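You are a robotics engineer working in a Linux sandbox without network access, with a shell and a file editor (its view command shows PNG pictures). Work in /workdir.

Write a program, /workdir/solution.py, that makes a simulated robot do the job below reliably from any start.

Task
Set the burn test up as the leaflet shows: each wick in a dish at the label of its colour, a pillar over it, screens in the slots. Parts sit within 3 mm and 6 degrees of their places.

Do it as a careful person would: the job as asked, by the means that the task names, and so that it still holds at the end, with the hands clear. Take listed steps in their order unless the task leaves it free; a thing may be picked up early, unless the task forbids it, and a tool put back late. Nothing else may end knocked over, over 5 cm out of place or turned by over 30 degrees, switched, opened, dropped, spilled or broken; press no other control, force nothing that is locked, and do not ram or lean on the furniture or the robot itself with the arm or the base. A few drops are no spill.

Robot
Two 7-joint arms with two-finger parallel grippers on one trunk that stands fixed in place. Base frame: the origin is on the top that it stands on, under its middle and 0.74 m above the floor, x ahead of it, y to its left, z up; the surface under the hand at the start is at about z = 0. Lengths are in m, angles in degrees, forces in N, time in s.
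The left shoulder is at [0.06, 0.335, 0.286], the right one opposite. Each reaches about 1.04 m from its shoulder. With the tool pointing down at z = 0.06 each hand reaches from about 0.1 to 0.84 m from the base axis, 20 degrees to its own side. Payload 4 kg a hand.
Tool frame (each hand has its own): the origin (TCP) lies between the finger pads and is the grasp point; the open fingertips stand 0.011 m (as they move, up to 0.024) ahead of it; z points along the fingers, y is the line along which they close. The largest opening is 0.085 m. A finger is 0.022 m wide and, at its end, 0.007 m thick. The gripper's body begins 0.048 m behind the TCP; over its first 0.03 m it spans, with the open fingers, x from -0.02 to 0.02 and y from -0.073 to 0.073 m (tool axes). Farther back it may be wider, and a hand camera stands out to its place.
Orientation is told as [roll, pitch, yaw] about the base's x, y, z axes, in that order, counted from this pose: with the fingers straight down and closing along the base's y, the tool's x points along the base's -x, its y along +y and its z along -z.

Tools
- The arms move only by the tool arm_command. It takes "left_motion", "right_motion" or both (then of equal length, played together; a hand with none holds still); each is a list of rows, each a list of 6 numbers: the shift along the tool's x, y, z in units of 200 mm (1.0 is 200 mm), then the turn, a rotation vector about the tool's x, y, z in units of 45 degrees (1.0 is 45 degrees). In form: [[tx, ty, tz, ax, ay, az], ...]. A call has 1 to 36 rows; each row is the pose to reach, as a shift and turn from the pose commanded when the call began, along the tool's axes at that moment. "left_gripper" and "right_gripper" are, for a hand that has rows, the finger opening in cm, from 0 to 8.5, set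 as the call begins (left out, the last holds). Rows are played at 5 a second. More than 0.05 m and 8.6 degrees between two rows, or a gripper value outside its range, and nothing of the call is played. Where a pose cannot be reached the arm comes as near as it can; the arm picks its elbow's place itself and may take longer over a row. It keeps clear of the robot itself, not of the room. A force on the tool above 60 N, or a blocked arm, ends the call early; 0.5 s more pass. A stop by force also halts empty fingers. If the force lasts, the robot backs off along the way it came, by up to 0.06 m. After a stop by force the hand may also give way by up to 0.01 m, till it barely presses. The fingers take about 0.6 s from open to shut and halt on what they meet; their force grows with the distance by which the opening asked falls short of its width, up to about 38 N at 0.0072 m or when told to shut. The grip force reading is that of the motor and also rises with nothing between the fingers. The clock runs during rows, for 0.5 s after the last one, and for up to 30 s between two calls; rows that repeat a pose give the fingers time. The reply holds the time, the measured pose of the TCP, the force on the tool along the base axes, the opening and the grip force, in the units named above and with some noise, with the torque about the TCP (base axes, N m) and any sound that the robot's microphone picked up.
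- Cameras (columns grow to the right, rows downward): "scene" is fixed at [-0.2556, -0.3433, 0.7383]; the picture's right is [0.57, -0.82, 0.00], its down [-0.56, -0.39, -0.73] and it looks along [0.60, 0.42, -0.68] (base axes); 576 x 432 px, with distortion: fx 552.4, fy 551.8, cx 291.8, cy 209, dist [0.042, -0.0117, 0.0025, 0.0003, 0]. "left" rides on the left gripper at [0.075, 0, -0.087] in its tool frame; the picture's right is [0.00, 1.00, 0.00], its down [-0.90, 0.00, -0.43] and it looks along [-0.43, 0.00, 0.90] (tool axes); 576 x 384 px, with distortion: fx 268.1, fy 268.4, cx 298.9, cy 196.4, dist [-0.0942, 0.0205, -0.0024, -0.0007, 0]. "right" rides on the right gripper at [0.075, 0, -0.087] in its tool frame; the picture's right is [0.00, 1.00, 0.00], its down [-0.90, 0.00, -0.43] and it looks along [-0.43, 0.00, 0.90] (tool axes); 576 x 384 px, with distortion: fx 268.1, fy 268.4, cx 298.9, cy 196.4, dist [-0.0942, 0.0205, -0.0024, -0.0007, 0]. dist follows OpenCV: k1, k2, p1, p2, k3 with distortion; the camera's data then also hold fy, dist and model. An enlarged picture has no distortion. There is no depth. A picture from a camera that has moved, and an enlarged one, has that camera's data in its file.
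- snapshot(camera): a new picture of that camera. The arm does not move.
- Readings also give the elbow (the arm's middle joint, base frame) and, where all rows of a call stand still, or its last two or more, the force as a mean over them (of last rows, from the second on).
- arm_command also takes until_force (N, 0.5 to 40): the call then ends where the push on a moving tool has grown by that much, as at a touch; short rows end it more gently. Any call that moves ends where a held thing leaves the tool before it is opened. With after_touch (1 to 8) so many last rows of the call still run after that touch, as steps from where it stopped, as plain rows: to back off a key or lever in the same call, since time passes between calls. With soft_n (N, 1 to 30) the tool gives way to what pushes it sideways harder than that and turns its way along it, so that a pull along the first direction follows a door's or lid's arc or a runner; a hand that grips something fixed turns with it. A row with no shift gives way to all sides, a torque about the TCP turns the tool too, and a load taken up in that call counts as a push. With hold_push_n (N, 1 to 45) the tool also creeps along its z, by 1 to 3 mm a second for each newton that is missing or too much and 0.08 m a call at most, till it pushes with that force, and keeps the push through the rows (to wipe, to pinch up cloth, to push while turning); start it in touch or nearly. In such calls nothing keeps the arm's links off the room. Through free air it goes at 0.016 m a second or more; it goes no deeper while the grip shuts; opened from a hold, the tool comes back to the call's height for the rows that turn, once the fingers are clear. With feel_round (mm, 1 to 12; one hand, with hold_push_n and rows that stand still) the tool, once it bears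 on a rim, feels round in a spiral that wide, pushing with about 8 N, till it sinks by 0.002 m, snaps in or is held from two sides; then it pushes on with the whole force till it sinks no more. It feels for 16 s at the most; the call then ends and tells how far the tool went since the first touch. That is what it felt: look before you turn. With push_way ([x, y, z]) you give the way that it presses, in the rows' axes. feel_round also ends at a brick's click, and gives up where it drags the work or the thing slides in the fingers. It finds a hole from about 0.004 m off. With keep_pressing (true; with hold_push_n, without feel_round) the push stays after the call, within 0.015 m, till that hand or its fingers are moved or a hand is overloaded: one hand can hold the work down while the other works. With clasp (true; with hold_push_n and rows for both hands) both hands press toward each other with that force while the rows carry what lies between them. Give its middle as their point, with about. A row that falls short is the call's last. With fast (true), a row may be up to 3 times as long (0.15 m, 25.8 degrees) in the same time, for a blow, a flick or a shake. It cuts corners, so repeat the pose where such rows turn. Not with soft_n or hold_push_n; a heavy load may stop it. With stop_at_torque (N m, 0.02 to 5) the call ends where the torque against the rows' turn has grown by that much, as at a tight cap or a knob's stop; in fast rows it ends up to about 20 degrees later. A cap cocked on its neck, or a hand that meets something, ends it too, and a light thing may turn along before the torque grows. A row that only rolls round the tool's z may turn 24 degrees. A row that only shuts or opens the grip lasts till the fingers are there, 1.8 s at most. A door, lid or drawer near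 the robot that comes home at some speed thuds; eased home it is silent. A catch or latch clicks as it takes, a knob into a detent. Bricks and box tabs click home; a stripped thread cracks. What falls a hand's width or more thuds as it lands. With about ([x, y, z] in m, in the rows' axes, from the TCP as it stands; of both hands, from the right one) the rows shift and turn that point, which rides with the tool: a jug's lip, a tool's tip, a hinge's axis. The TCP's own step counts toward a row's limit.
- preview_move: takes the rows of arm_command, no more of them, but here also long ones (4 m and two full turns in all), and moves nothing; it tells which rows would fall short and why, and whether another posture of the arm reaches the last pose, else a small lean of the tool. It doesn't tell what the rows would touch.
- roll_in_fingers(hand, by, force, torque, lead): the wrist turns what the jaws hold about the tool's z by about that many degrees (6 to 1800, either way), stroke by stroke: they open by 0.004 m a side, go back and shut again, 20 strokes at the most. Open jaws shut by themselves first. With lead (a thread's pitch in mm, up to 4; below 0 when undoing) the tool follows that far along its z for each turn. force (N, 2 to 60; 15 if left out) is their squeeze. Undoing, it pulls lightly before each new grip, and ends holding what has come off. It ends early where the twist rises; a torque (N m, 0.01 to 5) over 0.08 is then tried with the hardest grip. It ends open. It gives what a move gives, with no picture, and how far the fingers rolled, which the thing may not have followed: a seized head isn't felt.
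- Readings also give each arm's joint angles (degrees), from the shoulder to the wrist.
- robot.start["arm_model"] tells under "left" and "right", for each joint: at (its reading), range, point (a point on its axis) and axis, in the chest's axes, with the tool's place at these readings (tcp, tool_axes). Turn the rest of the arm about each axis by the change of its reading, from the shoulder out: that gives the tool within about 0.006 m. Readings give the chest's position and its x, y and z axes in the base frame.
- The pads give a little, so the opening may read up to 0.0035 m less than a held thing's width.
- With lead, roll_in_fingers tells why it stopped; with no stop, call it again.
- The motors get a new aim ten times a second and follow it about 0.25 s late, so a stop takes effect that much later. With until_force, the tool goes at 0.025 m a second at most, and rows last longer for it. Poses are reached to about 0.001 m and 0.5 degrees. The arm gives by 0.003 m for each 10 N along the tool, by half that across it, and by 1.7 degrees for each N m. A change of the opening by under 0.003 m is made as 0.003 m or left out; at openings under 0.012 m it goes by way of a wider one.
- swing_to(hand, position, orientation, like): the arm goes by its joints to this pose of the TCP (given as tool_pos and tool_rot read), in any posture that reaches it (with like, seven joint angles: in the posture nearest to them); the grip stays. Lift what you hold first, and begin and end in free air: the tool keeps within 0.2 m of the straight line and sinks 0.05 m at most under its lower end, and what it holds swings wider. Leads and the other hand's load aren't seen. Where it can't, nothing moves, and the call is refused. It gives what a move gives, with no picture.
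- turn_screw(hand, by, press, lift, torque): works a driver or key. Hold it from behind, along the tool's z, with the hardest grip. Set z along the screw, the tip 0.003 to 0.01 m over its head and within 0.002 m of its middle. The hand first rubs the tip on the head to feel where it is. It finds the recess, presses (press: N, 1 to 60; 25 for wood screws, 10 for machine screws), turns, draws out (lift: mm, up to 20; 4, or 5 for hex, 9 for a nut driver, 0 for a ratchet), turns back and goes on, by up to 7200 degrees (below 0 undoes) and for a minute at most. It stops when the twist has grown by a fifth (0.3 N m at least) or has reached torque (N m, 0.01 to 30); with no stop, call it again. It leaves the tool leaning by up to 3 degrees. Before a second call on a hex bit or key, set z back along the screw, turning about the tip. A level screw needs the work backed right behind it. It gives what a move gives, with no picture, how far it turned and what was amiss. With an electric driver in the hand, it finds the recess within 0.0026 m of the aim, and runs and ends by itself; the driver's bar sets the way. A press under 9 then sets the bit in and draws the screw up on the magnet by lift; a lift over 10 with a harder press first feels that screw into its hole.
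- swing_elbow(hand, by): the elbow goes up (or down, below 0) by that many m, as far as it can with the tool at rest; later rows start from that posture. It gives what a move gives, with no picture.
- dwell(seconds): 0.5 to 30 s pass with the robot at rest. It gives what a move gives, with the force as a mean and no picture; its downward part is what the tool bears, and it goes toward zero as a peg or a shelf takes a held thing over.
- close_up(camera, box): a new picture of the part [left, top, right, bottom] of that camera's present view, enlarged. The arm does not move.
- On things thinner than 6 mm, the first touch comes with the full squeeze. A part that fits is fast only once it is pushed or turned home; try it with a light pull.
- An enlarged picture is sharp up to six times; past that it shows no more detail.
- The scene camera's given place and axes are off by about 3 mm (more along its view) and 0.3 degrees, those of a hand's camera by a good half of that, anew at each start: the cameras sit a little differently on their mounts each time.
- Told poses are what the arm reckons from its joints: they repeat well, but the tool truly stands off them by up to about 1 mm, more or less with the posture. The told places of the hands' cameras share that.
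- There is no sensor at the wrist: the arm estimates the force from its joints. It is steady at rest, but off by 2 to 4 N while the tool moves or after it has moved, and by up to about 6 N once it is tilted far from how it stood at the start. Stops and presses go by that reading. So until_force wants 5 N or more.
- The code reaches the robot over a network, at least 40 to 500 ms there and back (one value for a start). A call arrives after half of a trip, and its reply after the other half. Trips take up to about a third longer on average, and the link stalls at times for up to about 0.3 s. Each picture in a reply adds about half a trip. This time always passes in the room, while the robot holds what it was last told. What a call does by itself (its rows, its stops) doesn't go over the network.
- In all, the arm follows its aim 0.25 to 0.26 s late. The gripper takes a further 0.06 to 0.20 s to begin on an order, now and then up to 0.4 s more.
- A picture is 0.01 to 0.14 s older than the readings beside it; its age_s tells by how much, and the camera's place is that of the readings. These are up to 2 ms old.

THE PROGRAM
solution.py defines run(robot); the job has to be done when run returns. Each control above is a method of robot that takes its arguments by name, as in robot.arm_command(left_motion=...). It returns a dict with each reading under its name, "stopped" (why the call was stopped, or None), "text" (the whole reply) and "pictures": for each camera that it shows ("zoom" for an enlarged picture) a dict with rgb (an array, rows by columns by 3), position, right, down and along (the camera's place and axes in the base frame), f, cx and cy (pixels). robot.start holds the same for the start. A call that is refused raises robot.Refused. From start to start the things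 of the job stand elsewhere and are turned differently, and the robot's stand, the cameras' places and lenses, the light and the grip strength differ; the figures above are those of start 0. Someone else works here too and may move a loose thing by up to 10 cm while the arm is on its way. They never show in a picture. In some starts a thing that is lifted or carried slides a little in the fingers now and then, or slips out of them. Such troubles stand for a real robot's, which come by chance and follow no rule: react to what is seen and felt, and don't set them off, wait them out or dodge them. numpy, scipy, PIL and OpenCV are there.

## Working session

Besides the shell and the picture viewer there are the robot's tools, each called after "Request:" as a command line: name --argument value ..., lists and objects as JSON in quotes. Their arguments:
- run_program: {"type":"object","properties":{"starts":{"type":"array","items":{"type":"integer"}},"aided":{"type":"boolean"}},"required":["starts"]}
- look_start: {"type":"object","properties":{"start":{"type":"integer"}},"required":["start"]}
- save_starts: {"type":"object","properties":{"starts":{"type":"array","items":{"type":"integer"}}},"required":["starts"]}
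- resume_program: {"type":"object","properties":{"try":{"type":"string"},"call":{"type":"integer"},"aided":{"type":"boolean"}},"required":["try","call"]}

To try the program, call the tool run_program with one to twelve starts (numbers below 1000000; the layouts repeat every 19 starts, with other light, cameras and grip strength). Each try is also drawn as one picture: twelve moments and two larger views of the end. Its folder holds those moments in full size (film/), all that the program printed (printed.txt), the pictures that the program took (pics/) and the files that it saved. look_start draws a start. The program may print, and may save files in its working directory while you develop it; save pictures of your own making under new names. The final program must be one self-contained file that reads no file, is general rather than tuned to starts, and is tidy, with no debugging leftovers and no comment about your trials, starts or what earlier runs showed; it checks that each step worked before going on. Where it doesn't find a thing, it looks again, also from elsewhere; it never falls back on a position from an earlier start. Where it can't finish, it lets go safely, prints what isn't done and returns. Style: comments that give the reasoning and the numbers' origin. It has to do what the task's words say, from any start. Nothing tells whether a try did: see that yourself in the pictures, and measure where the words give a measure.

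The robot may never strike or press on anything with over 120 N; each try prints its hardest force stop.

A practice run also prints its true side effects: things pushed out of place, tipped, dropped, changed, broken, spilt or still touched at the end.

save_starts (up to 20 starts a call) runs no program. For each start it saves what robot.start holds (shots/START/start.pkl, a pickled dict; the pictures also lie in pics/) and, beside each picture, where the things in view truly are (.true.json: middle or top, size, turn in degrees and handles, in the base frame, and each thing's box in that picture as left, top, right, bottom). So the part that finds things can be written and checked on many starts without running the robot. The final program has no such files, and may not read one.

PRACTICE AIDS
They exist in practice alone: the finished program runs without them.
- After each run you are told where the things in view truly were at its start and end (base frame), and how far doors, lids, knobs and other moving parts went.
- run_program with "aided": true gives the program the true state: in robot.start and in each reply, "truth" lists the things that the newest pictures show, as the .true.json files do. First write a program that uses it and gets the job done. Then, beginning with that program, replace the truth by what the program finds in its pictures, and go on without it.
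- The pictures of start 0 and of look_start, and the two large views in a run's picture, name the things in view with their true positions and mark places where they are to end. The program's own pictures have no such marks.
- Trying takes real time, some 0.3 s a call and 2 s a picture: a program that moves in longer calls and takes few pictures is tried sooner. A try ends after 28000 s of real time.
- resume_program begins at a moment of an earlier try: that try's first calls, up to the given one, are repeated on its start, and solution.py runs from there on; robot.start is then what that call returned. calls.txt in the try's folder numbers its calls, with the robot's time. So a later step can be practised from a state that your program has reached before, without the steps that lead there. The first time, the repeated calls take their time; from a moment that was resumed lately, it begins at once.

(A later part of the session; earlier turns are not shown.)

Request:
run_program --starts '[10,11,12,13,14,15,16,17,18]' --aided true

```text
start 10: the program ran to its end; ended at 76 s after 44 calls; force stops 0; side effects: none; picture: runs/009_start10/film.png
truly, at the start (base frame, m): burn test slab middle [0.266, 0.184, 0.012], turned 20.0 degrees; drip dish middle [0.156, 0.375, 0.019], turned 134.0 degrees; red test wick middle [0.111, 0.483, 0.005], turned 54.0 degrees; test pillar middle [0.073, -0.099, 0.026], turned 62.0 degrees; drip dish middle [0.266, 0.418, 0.019], turned -7.0 degrees; green test wick middle [0.198, 0.506, 0.043], turned -94.0 degrees; test pillar middle [0.16, -0.14, 0.035], turned -90.0 degrees; drip dish middle [0.374, 0.405, 0.019], turned -121.0 degrees; blue test wick middle [0.36, 0.55, 0.005], turned 2.0 degrees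; test pillar middle [0.218, -0.095, 0.035], turned -90.0 degrees; draught screen middle [0.284, -0.095, 0.057], turned -90.0 degrees; draught screen middle [0.349, -0.095, 0.057], turned -90.0 degrees; burn test leaflet middle [0.533, 0.131, 0.133], turned -90.0 degrees; green t-shirt middle [0.244, -0.343, 0.036], its own corners (two of the hem, then the upper outer ends) [[0.164, -0.34, 0.003], [0.24, -0.321, 0.002], [0.262, -0.443, 0.001], [0.185, -0.272, 0.003]], the middle of its top edge [0.338, -0.396, 0.002], 18% lying open; screen board middle [0.25, -0.095, 0.014], turned -90.0 degrees; dish board middle [0.27, 0.431, 0.005], turned -96.0 degrees
truly, at the end (base frame, m): burn test slab middle [0.266, 0.184, 0.012], turned 20.0 degrees; drip dish middle [0.156, 0.375, 0.019], turned 134.0 degrees; red test wick middle [0.111, 0.483, 0.005], turned 54.0 degrees; test pillar middle [0.073, -0.099, 0.026], turned 62.0 degrees; drip dish middle [0.266, 0.418, 0.019], turned -7.0 degrees; green test wick middle [0.198, 0.506, 0.043], turned -94.0 degrees; test pillar middle [0.16, -0.14, 0.035], turned -90.0 degrees; drip dish middle [0.374, 0.405, 0.019], turned -121.0 degrees; blue test wick middle [0.36, 0.55, 0.005], turned 2.0 degrees; test pillar middle [0.218, -0.095, 0.035], turned -90.0 degrees; draught screen middle [0.284, -0.095, 0.057], turned -90.0 degrees; draught screen middle [0.349, -0.095, 0.057], turned -90.0 degrees; dish board middle [0.27, 0.431, 0.005], turned -96.0 degrees; screen board middle [0.25, -0.095, 0.014], turned -90.0 degrees; green t-shirt middle [0.244, -0.343, 0.036], its own corners (two of the hem, then the upper outer ends) [[0.164, -0.34, 0.003], [0.24, -0.321, 0.002], [0.262, -0.443, 0.001], [0.185, -0.272, 0.003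]], the middle of its top edge [0.338, -0.396, 0.002], 18% lying open; yellow tea towel middle [0.232, 0.693, 0.021], its own corners [[0.327, 0.774, 0.001], [0.279, 0.686, 0.001], [0.283, 0.602, 0.001], [0.059, 0.749, 0.001]], 24% lying open

start 11: the program ran to its end; ended at 61 s after 44 calls; force stops 0; side effects: none; picture: runs/009_start11/film.png
truly, at the start (base frame, m): burn test slab middle [0.345, 0.233, 0.012], turned -7.0 degrees; drip dish middle [0.257, 0.39, 0.019], turned -110.0 degrees; red test wick middle [0.239, 0.524, 0.043], turned 63.0 degrees; test pillar middle [0.136, -0.016, 0.026], turned 146.0 degrees; drip dish middle [0.331, 0.397, 0.019], turned 92.0 degrees; green test wick middle [0.285, 0.506, 0.043], turned 122.0 degrees; test pillar middle [0.232, -0.129, 0.035], turned 156.0 degrees; drip dish middle [0.424, 0.391, 0.019], turned -103.0 degrees; blue test wick middle [0.45, 0.529, 0.043], turned -21.0 degrees; test pillar middle [0.31, -0.074, 0.035], turned -88.0 degrees; draught screen middle [0.375, -0.072, 0.057], turned -88.0 degrees; draught screen middle [0.44, -0.07, 0.057], turned -88.0 degrees; burn test leaflet middle [0.617, 0.2, 0.133], turned -94.0 degrees; dish board middle [0.337, 0.453, 0.005], turned -91.0 degrees; screen board middle [0.342, -0.073, 0.014], turned -88.0 degrees; green t-shirt middle [0.344, -0.293, 0.036], its own corners (two of the hem, then the upper outer ends) [[0.264, -0.29, 0.003], [0.339, -0.271, 0.002], [0.362, -0.393, 0.001], [0.284, -0.222, 0.003]], the middle of its top edge [0.437, -0.347, 0.002], 18% lying open
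truly, at the end (base frame, m): burn test slab middle [0.345, 0.233, 0.012], turned -7.0 degrees; drip dish middle [0.257, 0.39, 0.019], turned -110.0 degrees; red test wick middle [0.239, 0.524, 0.043], turned 63.0 degrees; test pillar middle [0.136, -0.016, 0.026], turned 146.0 degrees; drip dish middle [0.331, 0.397, 0.019], turned 92.0 degrees; green test wick middle [0.285, 0.506, 0.043], turned 122.0 degrees; test pillar middle [0.232, -0.129, 0.035], turned 156.0 degrees; drip dish middle [0.424, 0.391, 0.019], turned -103.0 degrees; blue test wick middle [0.45, 0.529, 0.043], turned -21.0 degrees; test pillar middle [0.31, -0.074, 0.035], turned -88.0 degrees; draught screen middle [0.375, -0.072, 0.057], turned -88.0 degrees; draught screen middle [0.44, -0.07, 0.057], turned -88.0 degrees; green t-shirt middle [0.344, -0.293, 0.036], its own corners (two of the hem, then the upper outer ends) [[0.264, -0.29, 0.003], [0.339, -0.271, 0.002], [0.362, -0.393, 0.001], [0.284, -0.222, 0.003]], the middle of its top edge [0.437, -0.347, 0.002], 18% lying open; dish board middle [0.337, 0.453, 0.005], turned -91.0 degrees; screen board middle [0.342, -0.073, 0.014], turned -88.0 degrees; yellow tea towel middle [0.332, 0.743, 0.021], its own corners [[0.427, 0.824, 0.001], [0.379, 0.736, 0.001], [0.384, 0.652, 0.001], [0.159, 0.799, 0.001]], 24% lying open

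start 12: the program ran to its end; ended at 59 s after 44 calls; force stops 0; side effects: none; picture: runs/009_start12/film.png
truly, at the start (base frame, m): burn test slab middle [0.313, 0.108, 0.012], turned 92.0 degrees; drip dish middle [0.214, 0.344, 0.019], turned -172.0 degrees; red test wick middle [0.262, 0.485, 0.005], turned 1.0 degrees; test pillar middle [0.089, -0.098, 0.026], turned -116.0 degrees; drip dish middle [0.338, 0.322, 0.019], turned -86.0 degrees; green test wick middle [0.333, 0.407, 0.043], turned -86.0 degrees; test pillar middle [0.26, -0.19, 0.035], turned -90.0 degrees; drip dish middle [0.416, 0.355, 0.019], turned 85.0 degrees; blue test wick middle [0.399, 0.445, 0.043], turned 89.0 degrees; test pillar middle [0.318, -0.145, 0.035], turned -90.0 degrees; draught screen middle [0.384, -0.145, 0.057], turned -90.0 degrees; draught screen middle [0.449, -0.145, 0.057], turned -90.0 degrees; burn test leaflet middle [0.615, 0.184, 0.133], turned -87.0 degrees; green t-shirt middle [0.344, -0.393, 0.036], its own corners (two of the hem, then the upper outer ends) [[0.264, -0.39, 0.003], [0.34, -0.371, 0.002], [0.362, -0.493, 0.001], [0.285, -0.322, 0.003]], the middle of its top edge [0.438, -0.446, 0.002], 18% lying open; screen board middle [0.35, -0.145, 0.014], turned -90.0 degrees
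truly, at the end (base frame, m): burn test slab middle [0.313, 0.108, 0.012], turned 92.0 degrees; drip dish middle [0.214, 0.344, 0.019], turned -172.0 degrees; red test wick middle [0.262, 0.485, 0.005], turned 1.0 degrees; test pillar middle [0.089, -0.098, 0.026], turned -116.0 degrees; drip dish middle [0.338, 0.322, 0.019], turned -86.0 degrees; green test wick middle [0.333, 0.407, 0.043], turned -86.0 degrees; test pillar middle [0.26, -0.19, 0.035], turned -90.0 degrees; drip dish middle [0.416, 0.355, 0.019], turned 85.0 degrees; blue test wick middle [0.399, 0.445, 0.043], turned 89.0 degrees; test pillar middle [0.318, -0.145, 0.035], turned -90.0 degrees; draught screen middle [0.384, -0.145, 0.057], turned -90.0 degrees; draught screen middle [0.449, -0.145, 0.057], turned -90.0 degrees; screen board middle [0.35, -0.145, 0.014], turned -90.0 degrees; yellow tea towel middle [0.332, 0.643, 0.021], its own corners [[0.427, 0.724, 0.001], [0.379, 0.636, 0.001], [0.383, 0.552, 0.001], [0.159, 0.699, 0.001]], 24% lying open; dish board middle [0.336, 0.362, 0.005], turned -86.0 degrees; green t-shirt middle [0.344, -0.393, 0.036], its own corners (two of the hem, then the upper outer ends) [[0.264, -0.39, 0.003], [0.34, -0.371, 0.002], [0.362, -0.493, 0.001], [0.285, -0.322, 0.003]], the middle of its top edge [0.438, -0.446, 0.002], 18% lying open

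start 13: the program ran to its end; ended at 63 s after 44 calls; force stops 0; side effects: none; picture: runs/009_start13/film.png
truly, at the start (base frame, m): burn test slab middle [0.314, 0.212, 0.012], turned 174.0 degrees; drip dish middle [0.265, 0.425, 0.019], turned -90.0 degrees; red test wick middle [0.186, 0.501, 0.005], turned 82.0 degrees; test pillar middle [0.147, -0.045, 0.026], turned 60.0 degrees; drip dish middle [0.35, 0.425, 0.019], turned -90.0 degrees; green test wick middle [0.337, 0.591, 0.005], turned -5.0 degrees; test pillar middle [0.26, -0.09, 0.035], turned -90.0 degrees; drip dish middle [0.484, 0.44, 0.016], turned 152.0 degrees; blue test wick middle [0.469, 0.535, 0.043], turned -16.0 degrees; test pillar middle [0.318, -0.045, 0.035], turned -90.0 degrees; draught screen middle [0.384, -0.045, 0.057], turned -90.0 degrees; draught screen middle [0.449, -0.045, 0.057], turned -90.0 degrees; burn test leaflet middle [0.628, 0.156, 0.133], turned -91.0 degrees; screen board middle [0.35, -0.045, 0.014], turned -90.0 degrees; green t-shirt middle [0.344, -0.293, 0.036], its own corners (two of the hem, then the upper outer ends) [[0.264, -0.29, 0.003], [0.339, -0.271, 0.002], [0.362, -0.393, 0.001], [0.285, -0.222, 0.003]], the middle of its top edge [0.438, -0.346, 0.002], 18% lying open; dish board middle [0.35, 0.465, 0.005], turned -90.0 degrees
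truly, at the end (base frame, m): burn test slab middle [0.314, 0.212, 0.012], turned 174.0 degrees; drip dish middle [0.265, 0.425, 0.019], turned -90.0 degrees; red test wick middle [0.186, 0.501, 0.005], turned 82.0 degrees; test pillar middle [0.147, -0.045, 0.026], turned 60.0 degrees; drip dish middle [0.35, 0.425, 0.019], turned -90.0 degrees; green test wick middle [0.337, 0.591, 0.005], turned -5.0 degrees; test pillar middle [0.26, -0.09, 0.035], turned -90.0 degrees; drip dish middle [0.484, 0.44, 0.016], turned 152.0 degrees; blue test wick middle [0.469, 0.535, 0.043], turned -16.0 degrees; test pillar middle [0.318, -0.045, 0.035], turned -90.0 degrees; draught screen middle [0.384, -0.045, 0.057], turned -90.0 degrees; draught screen middle [0.449, -0.045, 0.057], turned -90.0 degrees; green t-shirt middle [0.344, -0.293, 0.036], its own corners (two of the hem, then the upper outer ends) [[0.264, -0.29, 0.003], [0.339, -0.271, 0.002], [0.362, -0.393, 0.001], [0.285, -0.222, 0.003]], the middle of its top edge [0.438, -0.346, 0.002], 18% lying open; dish board middle [0.35, 0.465, 0.005], turned -90.0 degrees; screen board middle [0.35, -0.045, 0.014], turned -90.0 degrees; yellow tea towel middle [0.332, 0.743, 0.021], its own corners [[0.427, 0.824, 0.001], [0.379, 0.736, 0.001], [0.383, 0.652, 0.001], [0.159, 0.799, 0.001]], 24% lying open

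start 14: the program ran to its end; ended at 65 s after 44 calls; force stops 0; side effects: none; picture: runs/009_start14/film.png
truly, at the start (base frame, m): burn test slab middle [0.316, 0.161, 0.012], turned -20.0 degrees; drip dish middle [0.254, 0.393, 0.019], turned -131.0 degrees; red test wick middle [0.281, 0.484, 0.043], turned 90.0 degrees; drip dish middle [0.338, 0.375, 0.019], turned -91.0 degrees; green test wick middle [0.372, 0.436, 0.043], turned -163.0 degrees; test pillar middle [0.183, -0.146, 0.019], turned -91.0 degrees; drip dish middle [0.473, 0.366, 0.016], turned -63.0 degrees; blue test wick middle [0.431, 0.475, 0.043], turned 98.0 degrees; test pillar middle [0.318, -0.095, 0.035], turned -90.0 degrees; draught screen middle [0.384, -0.095, 0.057], turned -90.0 degrees; draught screen middle [0.449, -0.095, 0.057], turned -90.0 degrees; screen board middle [0.35, -0.095, 0.014], turned -90.0 degrees; burn test leaflet middle [0.625, 0.17, 0.133], turned -89.0 degrees; green t-shirt middle [0.344, -0.343, 0.036], its own corners (two of the hem, then the upper outer ends) [[0.264, -0.34, 0.003], [0.339, -0.321, 0.002], [0.362, -0.443, 0.001], [0.284, -0.272, 0.003]], the middle of its top edge [0.437, -0.397, 0.002], 18% lying open; dish board middle [0.338, 0.415, 0.005], turned -91.0 degrees
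truly, at the end (base frame, m): burn test slab middle [0.316, 0.161, 0.012], turned -20.0 degrees; drip dish middle [0.254, 0.393, 0.019], turned -131.0 degrees; red test wick middle [0.281, 0.484, 0.043], turned 90.0 degrees; test pillar middle [0.186, -0.088, 0.026], turned 15.0 degrees; drip dish middle [0.338, 0.375, 0.019], turned -91.0 degrees; green test wick middle [0.372, 0.436, 0.043], turned -163.0 degrees; test pillar middle [0.183, -0.146, 0.019], turned -91.0 degrees; drip dish middle [0.473, 0.366, 0.016], turned -63.0 degrees; blue test wick middle [0.431, 0.475, 0.043], turned 98.0 degrees; test pillar middle [0.318, -0.095, 0.035], turned -90.0 degrees; draught screen middle [0.384, -0.095, 0.057], turned -90.0 degrees; draught screen middle [0.449, -0.095, 0.057], turned -90.0 degrees; screen board middle [0.35, -0.095, 0.014], turned -90.0 degrees; green t-shirt middle [0.344, -0.343, 0.036], its own corners (two of the hem, then the upper outer ends) [[0.264, -0.34, 0.003], [0.339, -0.321, 0.002], [0.362, -0.443, 0.001], [0.284, -0.272, 0.003]], the middle of its top edge [0.437, -0.397, 0.002], 18% lying open; dish board middle [0.338, 0.415, 0.005], turned -91.0 degrees; yellow tea towel middle [0.332, 0.693, 0.021], its own corners [[0.427, 0.774, 0.001], [0.379, 0.686, 0.001], [0.384, 0.602, 0.001], [0.159, 0.749, 0.001]], 24% lying open

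start 15: the program ran to its end; ended at 65 s after 44 calls; force stops 0; side effects: none; picture: runs/009_start15/film.png
truly, at the start (base frame, m): burn test slab middle [0.252, 0.214, 0.012], turned -68.0 degrees; drip dish middle [0.269, 0.435, 0.019], turned -93.0 degrees; red test wick middle [0.28, 0.497, 0.043], turned 53.0 degrees; test pillar middle [0.185, -0.055, 0.019], turned -94.0 degrees; drip dish middle [0.354, 0.431, 0.019], turned -93.0 degrees; green test wick middle [0.403, 0.6, 0.005], turned 178.0 degrees; test pillar middle [0.256, -0.126, 0.035], turned -93.0 degrees; drip dish middle [0.467, 0.45, 0.019], turned 5.0 degrees; blue test wick middle [0.464, 0.514, 0.043], turned -72.0 degrees; test pillar middle [0.316, -0.084, 0.035], turned -93.0 degrees; draught screen middle [0.381, -0.087, 0.057], turned -93.0 degrees; draught screen middle [0.446, -0.09, 0.057], turned -93.0 degrees; screen board middle [0.348, -0.086, 0.014], turned -93.0 degrees; green t-shirt middle [0.344, -0.293, 0.036], its own corners (two of the hem, then the upper outer ends) [[0.264, -0.29, 0.003], [0.339, -0.271, 0.002], [0.362, -0.393, 0.001], [0.284, -0.222, 0.003]], the middle of its top edge [0.437, -0.347, 0.002], 18% lying open; burn test leaflet middle [0.613, 0.189, 0.133], turned -91.0 degrees; dish board middle [0.356, 0.471, 0.005], turned -93.0 degrees
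truly, at the end (base frame, m): burn test slab middle [0.252, 0.214, 0.012], turned -68.0 degrees; drip dish middle [0.269, 0.435, 0.019], turned -93.0 degrees; red test wick middle [0.28, 0.497, 0.043], turned 53.0 degrees; test pillar middle [0.185, -0.055, 0.019], turned -94.0 degrees; drip dish middle [0.354, 0.431, 0.019], turned -93.0 degrees; green test wick middle [0.403, 0.6, 0.005], turned 178.0 degrees; test pillar middle [0.256, -0.126, 0.035], turned -93.0 degrees; drip dish middle [0.467, 0.45, 0.019], turned 5.0 degrees; blue test wick middle [0.464, 0.514, 0.043], turned -72.0 degrees; test pillar middle [0.316, -0.084, 0.035], turned -93.0 degrees; draught screen middle [0.381, -0.087, 0.057], turned -93.0 degrees; draught screen middle [0.446, -0.09, 0.057], turned -93.0 degrees; green t-shirt middle [0.344, -0.293, 0.036], its own corners (two of the hem, then the upper outer ends) [[0.264, -0.29, 0.003], [0.339, -0.271, 0.002], [0.362, -0.393, 0.001], [0.284, -0.222, 0.003]], the middle of its top edge [0.437, -0.347, 0.002], 18% lying open; dish board middle [0.356, 0.471, 0.005], turned -93.0 degrees; screen board middle [0.348, -0.086, 0.014], turned -93.0 degrees; yellow tea towel middle [0.332, 0.743, 0.021], its own corners [[0.427, 0.824, 0.001], [0.379, 0.736, 0.001], [0.384, 0.652, 0.001], [0.159, 0.799, 0.001]], 24% lying open

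start 16: the program ran to its end; ended at 64 s after 44 calls; force stops 0; side effects: none; picture: runs/009_start16/film.png
truly, at the start (base frame, m): burn test slab middle [0.337, 0.202, 0.012], turned 170.0 degrees; drip dish middle [0.247, 0.323, 0.016], turned -87.0 degrees; red test wick middle [0.276, 0.43, 0.043], turned -54.0 degrees; test pillar middle [0.15, -0.062, 0.026], turned 108.0 degrees; drip dish middle [0.349, 0.354, 0.019], turned -52.0 degrees; green test wick middle [0.344, 0.486, 0.043], turned -177.0 degrees; test pillar middle [0.178, -0.167, 0.019], turned -95.0 degrees; drip dish middle [0.444, 0.397, 0.019], turned 171.0 degrees; blue test wick middle [0.468, 0.454, 0.043], turned -36.0 degrees; test pillar middle [0.316, -0.114, 0.035], turned -92.0 degrees; draught screen middle [0.382, -0.117, 0.057], turned -92.0 degrees; draught screen middle [0.447, -0.119, 0.057], turned -92.0 degrees; burn test leaflet middle [0.603, 0.195, 0.133], turned -89.0 degrees; screen board middle [0.348, -0.115, 0.014], turned -92.0 degrees; green t-shirt middle [0.344, -0.343, 0.036], its own corners (two of the hem, then the upper outer ends) [[0.264, -0.34, 0.003], [0.34, -0.321, 0.002], [0.362, -0.443, 0.001], [0.285, -0.272, 0.003]], the middle of its top edge [0.438, -0.396, 0.002], 18% lying open; dish board middle [0.35, 0.415, 0.005], turned -90.0 degrees
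truly, at the end (base frame, m): burn test slab middle [0.337, 0.202, 0.012], turned 170.0 degrees; drip dish middle [0.247, 0.323, 0.016], turned -87.0 degrees; red test wick middle [0.276, 0.43, 0.043], turned -54.0 degrees; test pillar middle [0.15, -0.062, 0.026], turned 108.0 degrees; drip dish middle [0.349, 0.354, 0.019], turned -52.0 degrees; green test wick middle [0.344, 0.486, 0.043], turned -177.0 degrees; test pillar middle [0.178, -0.167, 0.019], turned -95.0 degrees; drip dish middle [0.444, 0.397, 0.019], turned 171.0 degrees; blue test wick middle [0.468, 0.454, 0.043], turned -36.0 degrees; test pillar middle [0.316, -0.114, 0.035], turned -92.0 degrees; draught screen middle [0.382, -0.117, 0.057], turned -92.0 degrees; draught screen middle [0.447, -0.119, 0.057], turned -92.0 degrees; screen board middle [0.348, -0.115, 0.014], turned -92.0 degrees; green t-shirt middle [0.344, -0.343, 0.036], its own corners (two of the hem, then the upper outer ends) [[0.264, -0.34, 0.003], [0.34, -0.321, 0.002], [0.362, -0.443, 0.001], [0.285, -0.272, 0.003]], the middle of its top edge [0.438, -0.396, 0.002], 18% lying open; dish board middle [0.35, 0.415, 0.005], turned -90.0 degrees; yellow tea towel middle [0.332, 0.693, 0.021], its own corners [[0.427, 0.774, 0.001], [0.379, 0.686, 0.001], [0.383, 0.602, 0.001], [0.159, 0.749, 0.001]], 24% lying open

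start 17: the program ran to its end; ended at 62 s after 44 calls; force stops 0; side effects: none; picture: runs/009_start17/film.png
truly, at the start (base frame, m): burn test slab middle [0.259, 0.163, 0.012], turned 168.0 degrees; drip dish middle [0.207, 0.434, 0.019], turned 174.0 degrees; red test wick middle [0.258, 0.488, 0.043], turned -81.0 degrees; test pillar middle [0.128, 0.001, 0.019], turned 85.0 degrees; drip dish middle [0.302, 0.405, 0.019], turned -97.0 degrees; green test wick middle [0.323, 0.456, 0.043], turned -118.0 degrees; test pillar middle [0.236, -0.097, 0.035], turned -121.0 degrees; drip dish middle [0.381, 0.377, 0.019], turned 28.0 degrees; blue test wick middle [0.406, 0.44, 0.043], turned -133.0 degrees; test pillar middle [0.265, -0.027, 0.035], turned -89.0 degrees; draught screen middle [0.331, -0.026, 0.057], turned -89.0 degrees; draught screen middle [0.396, -0.024, 0.057], turned -89.0 degrees; burn test leaflet middle [0.579, 0.184, 0.133], turned -90.0 degrees; dish board middle [0.307, 0.445, 0.005], turned -97.0 degrees; green t-shirt middle [0.294, -0.293, 0.036], its own corners (two of the hem, then the upper outer ends) [[0.214, -0.29, 0.003], [0.289, -0.271, 0.002], [0.312, -0.393, 0.001], [0.234, -0.222, 0.003]], the middle of its top edge [0.387, -0.347, 0.002], 18% lying open; screen board middle [0.297, -0.027, 0.014], turned -89.0 degrees
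truly, at the end (base frame, m): burn test slab middle [0.259, 0.163, 0.012], turned 168.0 degrees; drip dish middle [0.207, 0.434, 0.019], turned 174.0 degrees; red test wick middle [0.258, 0.488, 0.043], turned -81.0 degrees; test pillar middle [0.128, 0.001, 0.019], turned 85.0 degrees; drip dish middle [0.302, 0.405, 0.019], turned -97.0 degrees; green test wick middle [0.323, 0.456, 0.043], turned -118.0 degrees; test pillar middle [0.236, -0.097, 0.035], turned -121.0 degrees; drip dish middle [0.381, 0.377, 0.019], turned 28.0 degrees; blue test wick middle [0.406, 0.44, 0.043], turned -133.0 degrees; test pillar middle [0.265, -0.027, 0.035], turned -89.0 degrees; draught screen middle [0.331, -0.026, 0.057], turned -89.0 degrees; draught screen middle [0.396, -0.024, 0.057], turned -89.0 degrees; green t-shirt middle [0.294, -0.293, 0.036], its own corners (two of the hem, then the upper outer ends) [[0.214, -0.29, 0.003], [0.289, -0.271, 0.002], [0.312, -0.393, 0.001], [0.234, -0.222, 0.003]], the middle of its top edge [0.387, -0.347, 0.002], 18% lying open; dish board middle [0.307, 0.445, 0.005], turned -97.0 degrees; screen board middle [0.297, -0.027, 0.014], turned -89.0 degrees; yellow tea towel middle [0.282, 0.743, 0.021], its own corners [[0.377, 0.824, 0.001], [0.329, 0.736, 0.001], [0.334, 0.652, 0.001], [0.109, 0.799, 0.001]], 24% lying open

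start 18: the program ran to its end; ended at 58 s after 44 calls; force stops 0; side effects: none; picture: runs/009_start18/film.png
truly, at the start (base frame, m): burn test slab middle [0.236, 0.119, 0.012], turned -125.0 degrees; drip dish middle [0.219, 0.33, 0.016], turned -2.0 degrees; red test wick middle [0.275, 0.392, 0.043], turned -104.0 degrees; test pillar middle [0.256, -0.12, 0.035], turned -88.0 degrees; drip dish middle [0.35, 0.325, 0.019], turned -90.0 degrees; green test wick middle [0.416, 0.419, 0.043], turned -1.0 degrees; test pillar middle [0.177, -0.222, 0.019], turned -88.0 degrees; drip dish middle [0.435, 0.325, 0.019], turned -90.0 degrees; blue test wick middle [0.513, 0.443, 0.005], turned -87.0 degrees; test pillar middle [0.291, -0.183, 0.035], turned -120.0 degrees; draught screen middle [0.381, -0.159, 0.057], turned -88.0 degrees; draught screen middle [0.446, -0.156, 0.057], turned -88.0 degrees; burn test leaflet middle [0.606, 0.155, 0.133], turned -86.0 degrees; green t-shirt middle [0.344, -0.393, 0.036], its own corners (two of the hem, then the upper outer ends) [[0.264, -0.39, 0.003], [0.34, -0.371, 0.002], [0.362, -0.493, 0.001], [0.285, -0.322, 0.003]], the middle of its top edge [0.438, -0.446, 0.002], 18% lying open; dish board middle [0.35, 0.365, 0.005], turned -90.0 degrees; screen board middle [0.347, -0.161, 0.014], turned -88.0 degrees
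truly, at the end (base frame, m): burn test slab middle [0.236, 0.119, 0.012], turned -125.0 degrees; drip dish middle [0.219, 0.33, 0.016], turned -2.0 degrees; red test wick middle [0.275, 0.392, 0.043], turned -104.0 degrees; test pillar middle [0.256, -0.12, 0.035], turned -88.0 degrees; drip dish middle [0.35, 0.325, 0.019], turned -90.0 degrees; green test wick middle [0.416, 0.419, 0.043], turned -1.0 degrees; test pillar middle [0.177, -0.222, 0.019], turned -88.0 degrees; drip dish middle [0.435, 0.325, 0.019], turned -90.0 degrees; blue test wick middle [0.513, 0.443, 0.005], turned -87.0 degrees; test pillar middle [0.291, -0.183, 0.035], turned -120.0 degrees; draught screen middle [0.381, -0.159, 0.057], turned -88.0 degrees; draught screen middle [0.446, -0.156, 0.057], turned -88.0 degrees; screen board middle [0.347, -0.161, 0.014], turned -88.0 degrees; yellow tea towel middle [0.332, 0.643, 0.021], its own corners [[0.427, 0.724, 0.001], [0.379, 0.636, 0.001], [0.383, 0.552, 0.001], [0.159, 0.699, 0.001]], 24% lying open; dish board middle [0.35, 0.365, 0.005], turned -90.0 degrees; green t-shirt middle [0.344, -0.393, 0.036], its own corners (two of the hem, then the upper outer ends) [[0.264, -0.39, 0.003], [0.34, -0.371, 0.002], [0.362, -0.493, 0.001], [0.285, -0.322, 0.003]], the middle of its top edge [0.438, -0.446, 0.002], 18% lying open
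```

```bash
cd /workdir && ls -la . dev && cat dev/base.py
```

```text
.:
total 44
drwxr-xr-x  8 agent agent 4096 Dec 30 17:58 .
drwxr-xr-x 22 root  root  4096 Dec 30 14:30 ..
drwxr-xr-x  2 agent agent 4096 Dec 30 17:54 dev
drwxr-xr-x  2 agent agent 4096 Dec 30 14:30 pics
drwxr-xr-x 28 agent agent 4096 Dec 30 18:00 runs
drwxr-xr-x 21 agent agent 4096 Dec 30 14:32 shots
-rw-r--r--  1 agent agent 6404 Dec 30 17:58 solution.py
drwxr-xr-x  3 agent agent 4096 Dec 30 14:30 start0
drwxr-xr-x  2 agent agent 4096 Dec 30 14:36 view

dev:
total 32
drwxr-xr-x 2 agent agent 4096 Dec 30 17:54 .
drwxr-xr-x 8 agent agent 4096 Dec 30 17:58 ..
-rw-r--r-- 1 agent agent 4818 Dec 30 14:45 base.py
-rw-r--r-- 1 agent agent 1586 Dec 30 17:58 ex1.py
-rw-r--r-- 1 agent agent 1846 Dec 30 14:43 kin0.py
-rw-r--r-- 1 agent agent 2282 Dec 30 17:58 meas.py
-rw-r--r-- 1 agent agent  587 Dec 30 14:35 mont.py
import numpy as np, cv2, time, pickle
np.set_printoptions(suppress=True,linewidth=200)
from scipy.spatial.transform import Rotation as Rot
R0 = np.diag([-1.0, 1.0, -1.0])
def rpy2R(rpy): return Rot.from_euler('xyz', rpy, degrees=True).as_matrix() @ R0
def R2rpy(R): return Rot.from_matrix(R @ R0).as_euler('xyz', degrees=True)
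class Bot:
    def __init__(s, robot):
        s.r = robot; s.last = robot.start
        s.cmd = {h: s.pose(h) for h in ('left', 'right')}
    def pose(s, h): return np.array(s.last[h+'_tool_pos'], float), rpy2R(s.last[h+'_tool_rot'])
    def rows(s, h, way, step=0.04, ang=8.0):
        p0, Q0 = s.cmd[h]; rows = []; p, Q = p0, Q0
        for p1, Q1 in way:
            p1 = np.array(p1, float)
            rv = Rot.from_matrix(Q.T @ Q1).as_rotvec()
            n = max(1, int(np.ceil(max(np.linalg.norm(p1-p)/step, np.degrees(np.linalg.norm(rv))/ang))))
            for i in range(1, n+1):
                pi = p+(p1-p)*i/n; Qi = Q @ Rot.from_rotvec(rv*i/n).as_matrix()
                rows.append(list(Q0.T@(pi-p0)/0.2)+list(Rot.from_matrix(Q0.T@Qi).as_rotvec(degrees=True)/45))
            p, Q = p1, Q1
        return [[float(x) for x in r] for r in rows]
    def move(s, h, p, Q=None, grip=None, step=0.04, hold=0, **kw):
        if Q is None: Q = s.cmd[h][1]
        rows = s.rows(h, [(p, Q)], step); rows += [rows[-1]]*hold
        a = {h+'_motion': rows}
        if grip is not None: a[h+'_gripper'] = grip
        t=time.time()
        s.last = s.r.arm_command(**a, **kw)
        s.cmd[h] = (np.array(p, float), Q)
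        if s.last['stopped']: s.cmd[h] = s.pose(h)
        L=s.last
        print('move', h, np.round(p,4), R2rpy(Q).round(1), '->', L[h+'_tool_pos'], L[h+'_tool_rot'], 'F',L[h+'_contact_force'],'gap',L[h+'_finger_gap'],L[h+'_grip_force'], 'q',L[h+'_joint angles'], L['stopped'], 't',L['clock'], list(L.get('pictures',{})), round(time.time()-t,1))
        return s.last
    def px(s, pic, X):
        d = np.array(X)-pic['position']
        x, y = d@pic['right']/(d@pic['along']), d@pic['down']/(d@pic['along'])
        k = pic.get('dist', [0]*5); r2=x*x+y*y; f=1+k[0]*r2+k[1]*r2*r2
        return np.array([pic['f']*x*f+pic['cx'], pic.get('fy',pic['f'])*y*f+pic['cy']])
    def zoom(s, h, X, size=96):
        pic = dict(s.r.start['pictures'][h])
        p0,Q0=np.array(s.r.start[h+'_tool_pos']),rpy2R(s.r.start[h+'_tool_rot']); p,Q=s.pose(h)
        pic['position']=p+Q@Q0.T@(pic['position']-p0)
        for k in ('right','down','along'): pic[k]=Q@Q0.T@pic[k]
        u, v = s.px(pic, X)
        u=np.clip(u,size/2,576-size/2); v=np.clip(v,size/3,384-size/3)
        box = [int(u-size/2), int(v-size/3), int(u+size/2), int(v+size/3)]
        t=time.time()
        try: r = s.r.close_up(camera=h, box=box)
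        except s.r.Refused as e:
            print('refused', box, e); return None
        z = r['pictures']['zoom']
        pass
        return z
    def fk(s,h,q):
        m=s.r.start['arm_model'][h]
        R=np.eye(3); t=np.array([0,0,0.2858]); P=[];A=[]
        for i in range(7):
            a=np.array(m['axis'][i]); a=a/np.linalg.norm(a); p=np.array(m['point'][i])
            P.append(R@p+t);A.append(R@a)
            Ri=Rot.from_rotvec(a*np.radians(q[i]-m['at'][i])).as_matrix(); t=t+R@(p-Ri@p); R=R@Ri
        return R@m['tcp']+t, R@np.array(m['tool_axes']).T, np.array(P),np.array(A)
    def ik(s,h,p,Q):
        sg=1 if h=='left' else -1
        w=np.array(p)-0.3095*Q[:,2]-[0.06,0.33*sg,0.2858]
        az=np.arctan2(w[1],w[0]); d=np.linalg.norm(w); a,b=0.4208,0.3143
        q4=np.arccos(np.clip((d*d-a*a-b*b)/(2*a*b),-1,1))
        q2=np.arctan2(np.hypot(w[0],w[1]),w[2])-np.arctan2(b*np.sin(q4),a+b*np.cos(q4))
        M=Rot.from_euler('ZY',[az,q2+q4]).as_matrix().T@Q@np.diag([-1,-1,1])
        e=Rot.from_matrix(M).as_euler('ZYZ')
        out=[]
        for e5,e6,e7 in (e,(e[0]+np.pi,-e[1],e[2]+np.pi)):
            q=np.degrees([-az*sg,q2,0,q4,e5*sg,e6,e7*sg]); q=(q+180)%360-180; out.append(q)
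        out.sort(key=lambda q:abs(q[4])+1000*(abs(q[6])>170)); q=out[0]
        for it in range(5):
            pp,R,P,A=s.fk(h,q); J=np.vstack([np.cross(A,pp-P).T,A.T])
            q=q+np.degrees(np.linalg.pinv(J)@np.r_[p-pp,Rot.from_matrix(Q@R.T).as_rotvec()])
        return q
    def swing(s,h,p,rpy):
        Q=rpy2R(rpy); q=s.ik(h,np.array(p),Q); t=time.time(); c=s.last['clock']
        try: s.last=L=s.r.swing_to(hand=h,position=[float(x) for x in p],orientation=[float(x) for x in rpy],like=[float(x) for x in q])
        except s.r.Refused as e:
            print('swing refused',h,p,rpy,q.round(),e); return
        s.cmd[h]=(np.array(p,float),Q)
        print('swing',h,p,rpy,'->',L[h+'_tool_pos'],L[h+'_tool_rot'],'like',q.round(1),'dq',(L[h+'_joint angles']-q).round(1),L['stopped'],round(L['clock']-c,1),round(time.time()-t,1))
```

```bash
cd /workdir && cat dev/meas.py dev/mont.py dev/ex1.py && cat dev/kin0.py
```

```text
import numpy as np, cv2, json
from PIL import Image
np.set_printoptions(suppress=True,linewidth=200,precision=4)
def load(f):
    p=json.load(open(f+'.json')); p={k:(np.array(v) if isinstance(v,list) else v) for k,v in p.items()}; p['rgb']=np.array(Image.open(f+'.png').convert('RGB')); return p
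def proj(p,X):
    d=np.asarray(X)-p['position']; z=d@p['along']; x=d@p['right']/z; y=d@p['down']/z
    if 'dist' in p:
        k=p['dist']; r2=x*x+y*y; f=1+k[0]*r2+k[1]*r2*r2
        x,y=x*f+2*k[2]*x*y+k[3]*(r2+2*x*x), y*f+k[2]*(r2+2*y*y)+2*k[3]*x*y
    return np.stack([p['f']*x+p['cx'],p.get('fy',p['f'])*y+p['cy']],-1)
def rect(p,o,ex,ey,rx,ry,res,grid=0.01):
    a=np.arange(rx[0],rx[1],res); b=np.arange(ry[1],ry[0],-res)
    X=np.array(o)+a[None,:,None]*np.array(ex)+b[:,None,None]*np.array(ey)
    uv=proj(p,X).astype(np.float32); im=cv2.remap(p['rgb'],uv[...,0],uv[...,1],cv2.INTER_CUBIC)
    if grid:
        ov=im.copy()
        for g in np.arange(np.ceil(rx[0]/grid),rx[1]/grid):
            c=int(round((g*grid-rx[0])/res)); cv2.line(ov,(c,0),(c,len(b)),(0,255,255),1); cv2.putText(im,'%d'%round(g*grid*1000),(c+1,12),0,0.35,(255,0,255)); cv2.putText(ov,'%d'%round(g*grid*1000),(c+1,12),0,0.35,(255,0,255))
        for g in np.arange(np.ceil(ry[0]/grid),ry[1]/grid):
            c=int(round((ry[1]-g*grid)/res)); cv2.line(ov,(0,c),(len(a),c),(0,255,255),1); cv2.putText(im,'%d'%round(g*grid*1000),(1,c-1),0,0.35,(255,0,255));cv2.putText(ov,'%d'%round(g*grid*1000),(1,c-1),0,0.35,(255,0,255))
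        im=cv2.addWeighted(im,0.7,ov,0.3,0)
    return im
def save(f,im): Image.fromarray(im).save('/workdir/view/'+f)
import pickle, glob
def survey(s):
    d=pickle.load(open(sorted(glob.glob(f'/workdir/runs/*_start{s}/survey.pkl'))[-1],'rb'))
    for v in d['views']:
        v['pic']['rgb']=cv2.imdecode(v['pic'].pop('png'),1)
    return d
def grid(ims,cols,w=None):
    if w: ims=[cv2.resize(i,(w,int(round(w*i.shape[0]/i.shape[1]))),interpolation=cv2.INTER_AREA) for i in ims]
    h=max(i.shape[0] for i in ims); w=max(i.shape[1] for i in ims); rows=(len(ims)+cols-1)//cols
    W=np.zeros((rows*h,cols*w,3),np.uint8)
    for k,i in enumerate(ims):
        if i.ndim==2: i=np.dstack([i]*3)
        W[k//cols*h:k//cols*h+i.shape[0],k%cols*w:k%cols*w+i.shape[1]]=i
    return W
import sys
from PIL import Image, ImageDraw
def mont(files, out, cols=3, w=576, h=384):
    rows=(len(files)+cols-1)//cols
    im=Image.new('RGB',(w*cols,h*rows))
    for i,f in enumerate(files):
        a=Image.open(f).convert('RGB'); s=min(w/a.width,h/a.height); a=a.resize((int(a.width*s),int(a.height*s)),Image.LANCZOS)
        ImageDraw.Draw(a).text((3,3),f.split('/')[-1],fill=(255,0,255))
        im.paste(a,((i%cols)*w,(i//cols)*h))
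    im.save(out)
if __name__=='__main__':
    out=sys.argv[1]; cols=int(sys.argv[2]); w=int(sys.argv[3])
    mont(sys.argv[4:],out,cols,w,w*2//3)
import io, contextlib
def run(robot):
    with contextlib.redirect_stdout(io.StringIO()) as f:
        go(robot)
    open('log.txt','w').write(f.getvalue())
def go(robot):
    b = Bot(robot); out=[]; truth={}
    def keep(r,h,tag,name='zoom'):
        p=r['pictures'][name]; p=dict(p); p['png']=cv2.imencode('.png',p.pop('rgb'))[1]
        out.append(dict(pic=p,hand=h,tag=tag,pos=b.last[h+'_tool_pos'],rot=b.last[h+'_tool_rot'],gap=b.last[h+'_finger_gap']))
        for t in r.get('truth',[]): truth[(t['name'],tuple(t['centre']))]=t
    for t in robot.start['truth']: truth[(t['name'],tuple(t['centre']))]=t
    def view(h):
        keep(robot.close_up(camera=h,box=[110,0,488,252]),h,'wide')
    slab=[t for t in truth.values() if 'slab' in t['name']][0]['centre']
    D=rpy2R([0,0,180])
    b.swing('left',[0.44,0.48,0.33],[0,0,180]); b.swing('right',[0.44,-0.16,0.33],[0,0,180])
    for h,way in (('left',[(0.44,0.48),(0.44,0.30),(0.33,0.26),(0.22,0.30),(0.22,0.48),(0.33,0.52)]),('right',[(0.44,-0.16),(0.44,0.02),(0.33,0.08),(0.22,0.04),(0.22,-0.14),(0.33,-0.18)])):
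        for xy in way:
            b.move(h,[*xy,0.32],D,hold=1); view(h)
        keep(robot.close_up(camera=h,box=[120,225,240,345]),h,'finger')
        keep(robot.close_up(camera=h,box=[360,225,480,345]),h,'finger')
        for yaw in (260,180,100):
            b.move(h,[slab[0],slab[1],0.16],rpy2R([0,0,yaw]),hold=2)
            keep(robot.close_up(camera=h,box=[110,0,488,252]),h,'cal')
        b.move(h,[*way[-1],0.32],D)
    pickle.dump(dict(views=out,truth=list(truth.values())),open('survey.pkl','wb'))
import numpy as np, pickle, re, sys
from scipy.spatial.transform import Rotation as Rot
exec(open('dev/base.py').read())
np.set_printoptions(suppress=True,linewidth=200,precision=3)
d=pickle.load(open('shots/0/start.pkl','rb'))
def rod(a,t):
    K=np.array([[0,-a[2],a[1]],[a[2],0,-a[0]],[-a[1],a[0],0]]); return np.eye(3)+np.sin(t)*K+(1-np.cos(t))*K@K
def fk(m,q):
    R=np.eye(3); t=np.array([0,0,0.2857]); P=[];A=[]
    for i in range(7):
        a=np.array(m['axis'][i]); a=a/np.linalg.norm(a); p=np.array(m['point'][i])
        P.append(R@p+t);A.append(R@a)
        Ri=rod(a,np.radians(q[i]-m['at'][i])); t=t+R@(p-Ri@p); R=R@Ri
    return R@m['tcp']+t, R@np.array(m['tool_axes']).T, np.array(P),np.array(A)
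if __name__=='__main__':
  for h in ('left','right'):
    m=d['arm_model'][h]
    p,R,P,A=fk(m,[0]*7); print(h,p,R,P,A,sep='\n')
  def track(m,q,p1,R1,w,n=10):
    p0,R0_,_,_=fk(m,q); rv=Rot.from_matrix(R1@R0_.T).as_rotvec(); q=np.array(q,float)
    for k in range(1,n+1):
        pt=p0+(p1-p0)*k/n; Rt=Rot.from_rotvec(rv*k/n).as_matrix()@R0_
        for it in range(3):
            p,R,P,A=fk(m,q); J=np.vstack([np.cross(A,p-P).T,A.T])
            e=np.r_[pt-p,Rot.from_matrix(Rt@R.T).as_rotvec()]
            q+=np.degrees(w*(np.linalg.pinv(J*w)@e))
    return q
  for run in ('004','005'):
    q={h:np.array(d[h+'_joint angles']) for h in ('left','right')}
    for l in open(f'runs/{run}_start0/printed.txt'):
        if not l.startswith('move'): continue
        h=l.split()[1]; br=re.findall(r'\[([^\]]*)\]',l)
        f=lambda s:np.array([float(x) for x in s.replace(',',' ').split()])
        p1,r1,q1=f(br[2]),f(br[3]),f(br[5])
        m=d['arm_model'][h]
        pf,Rf,_,_=fk(m,q1)
        qq=track(m,q[h],pf,Rf,np.ones(7))
        print(h,p1,r1.round(),'fkerr',((pf-p1)*1000).round(1),'dq',(qq-q1).round(1))
        q[h]=q1
```

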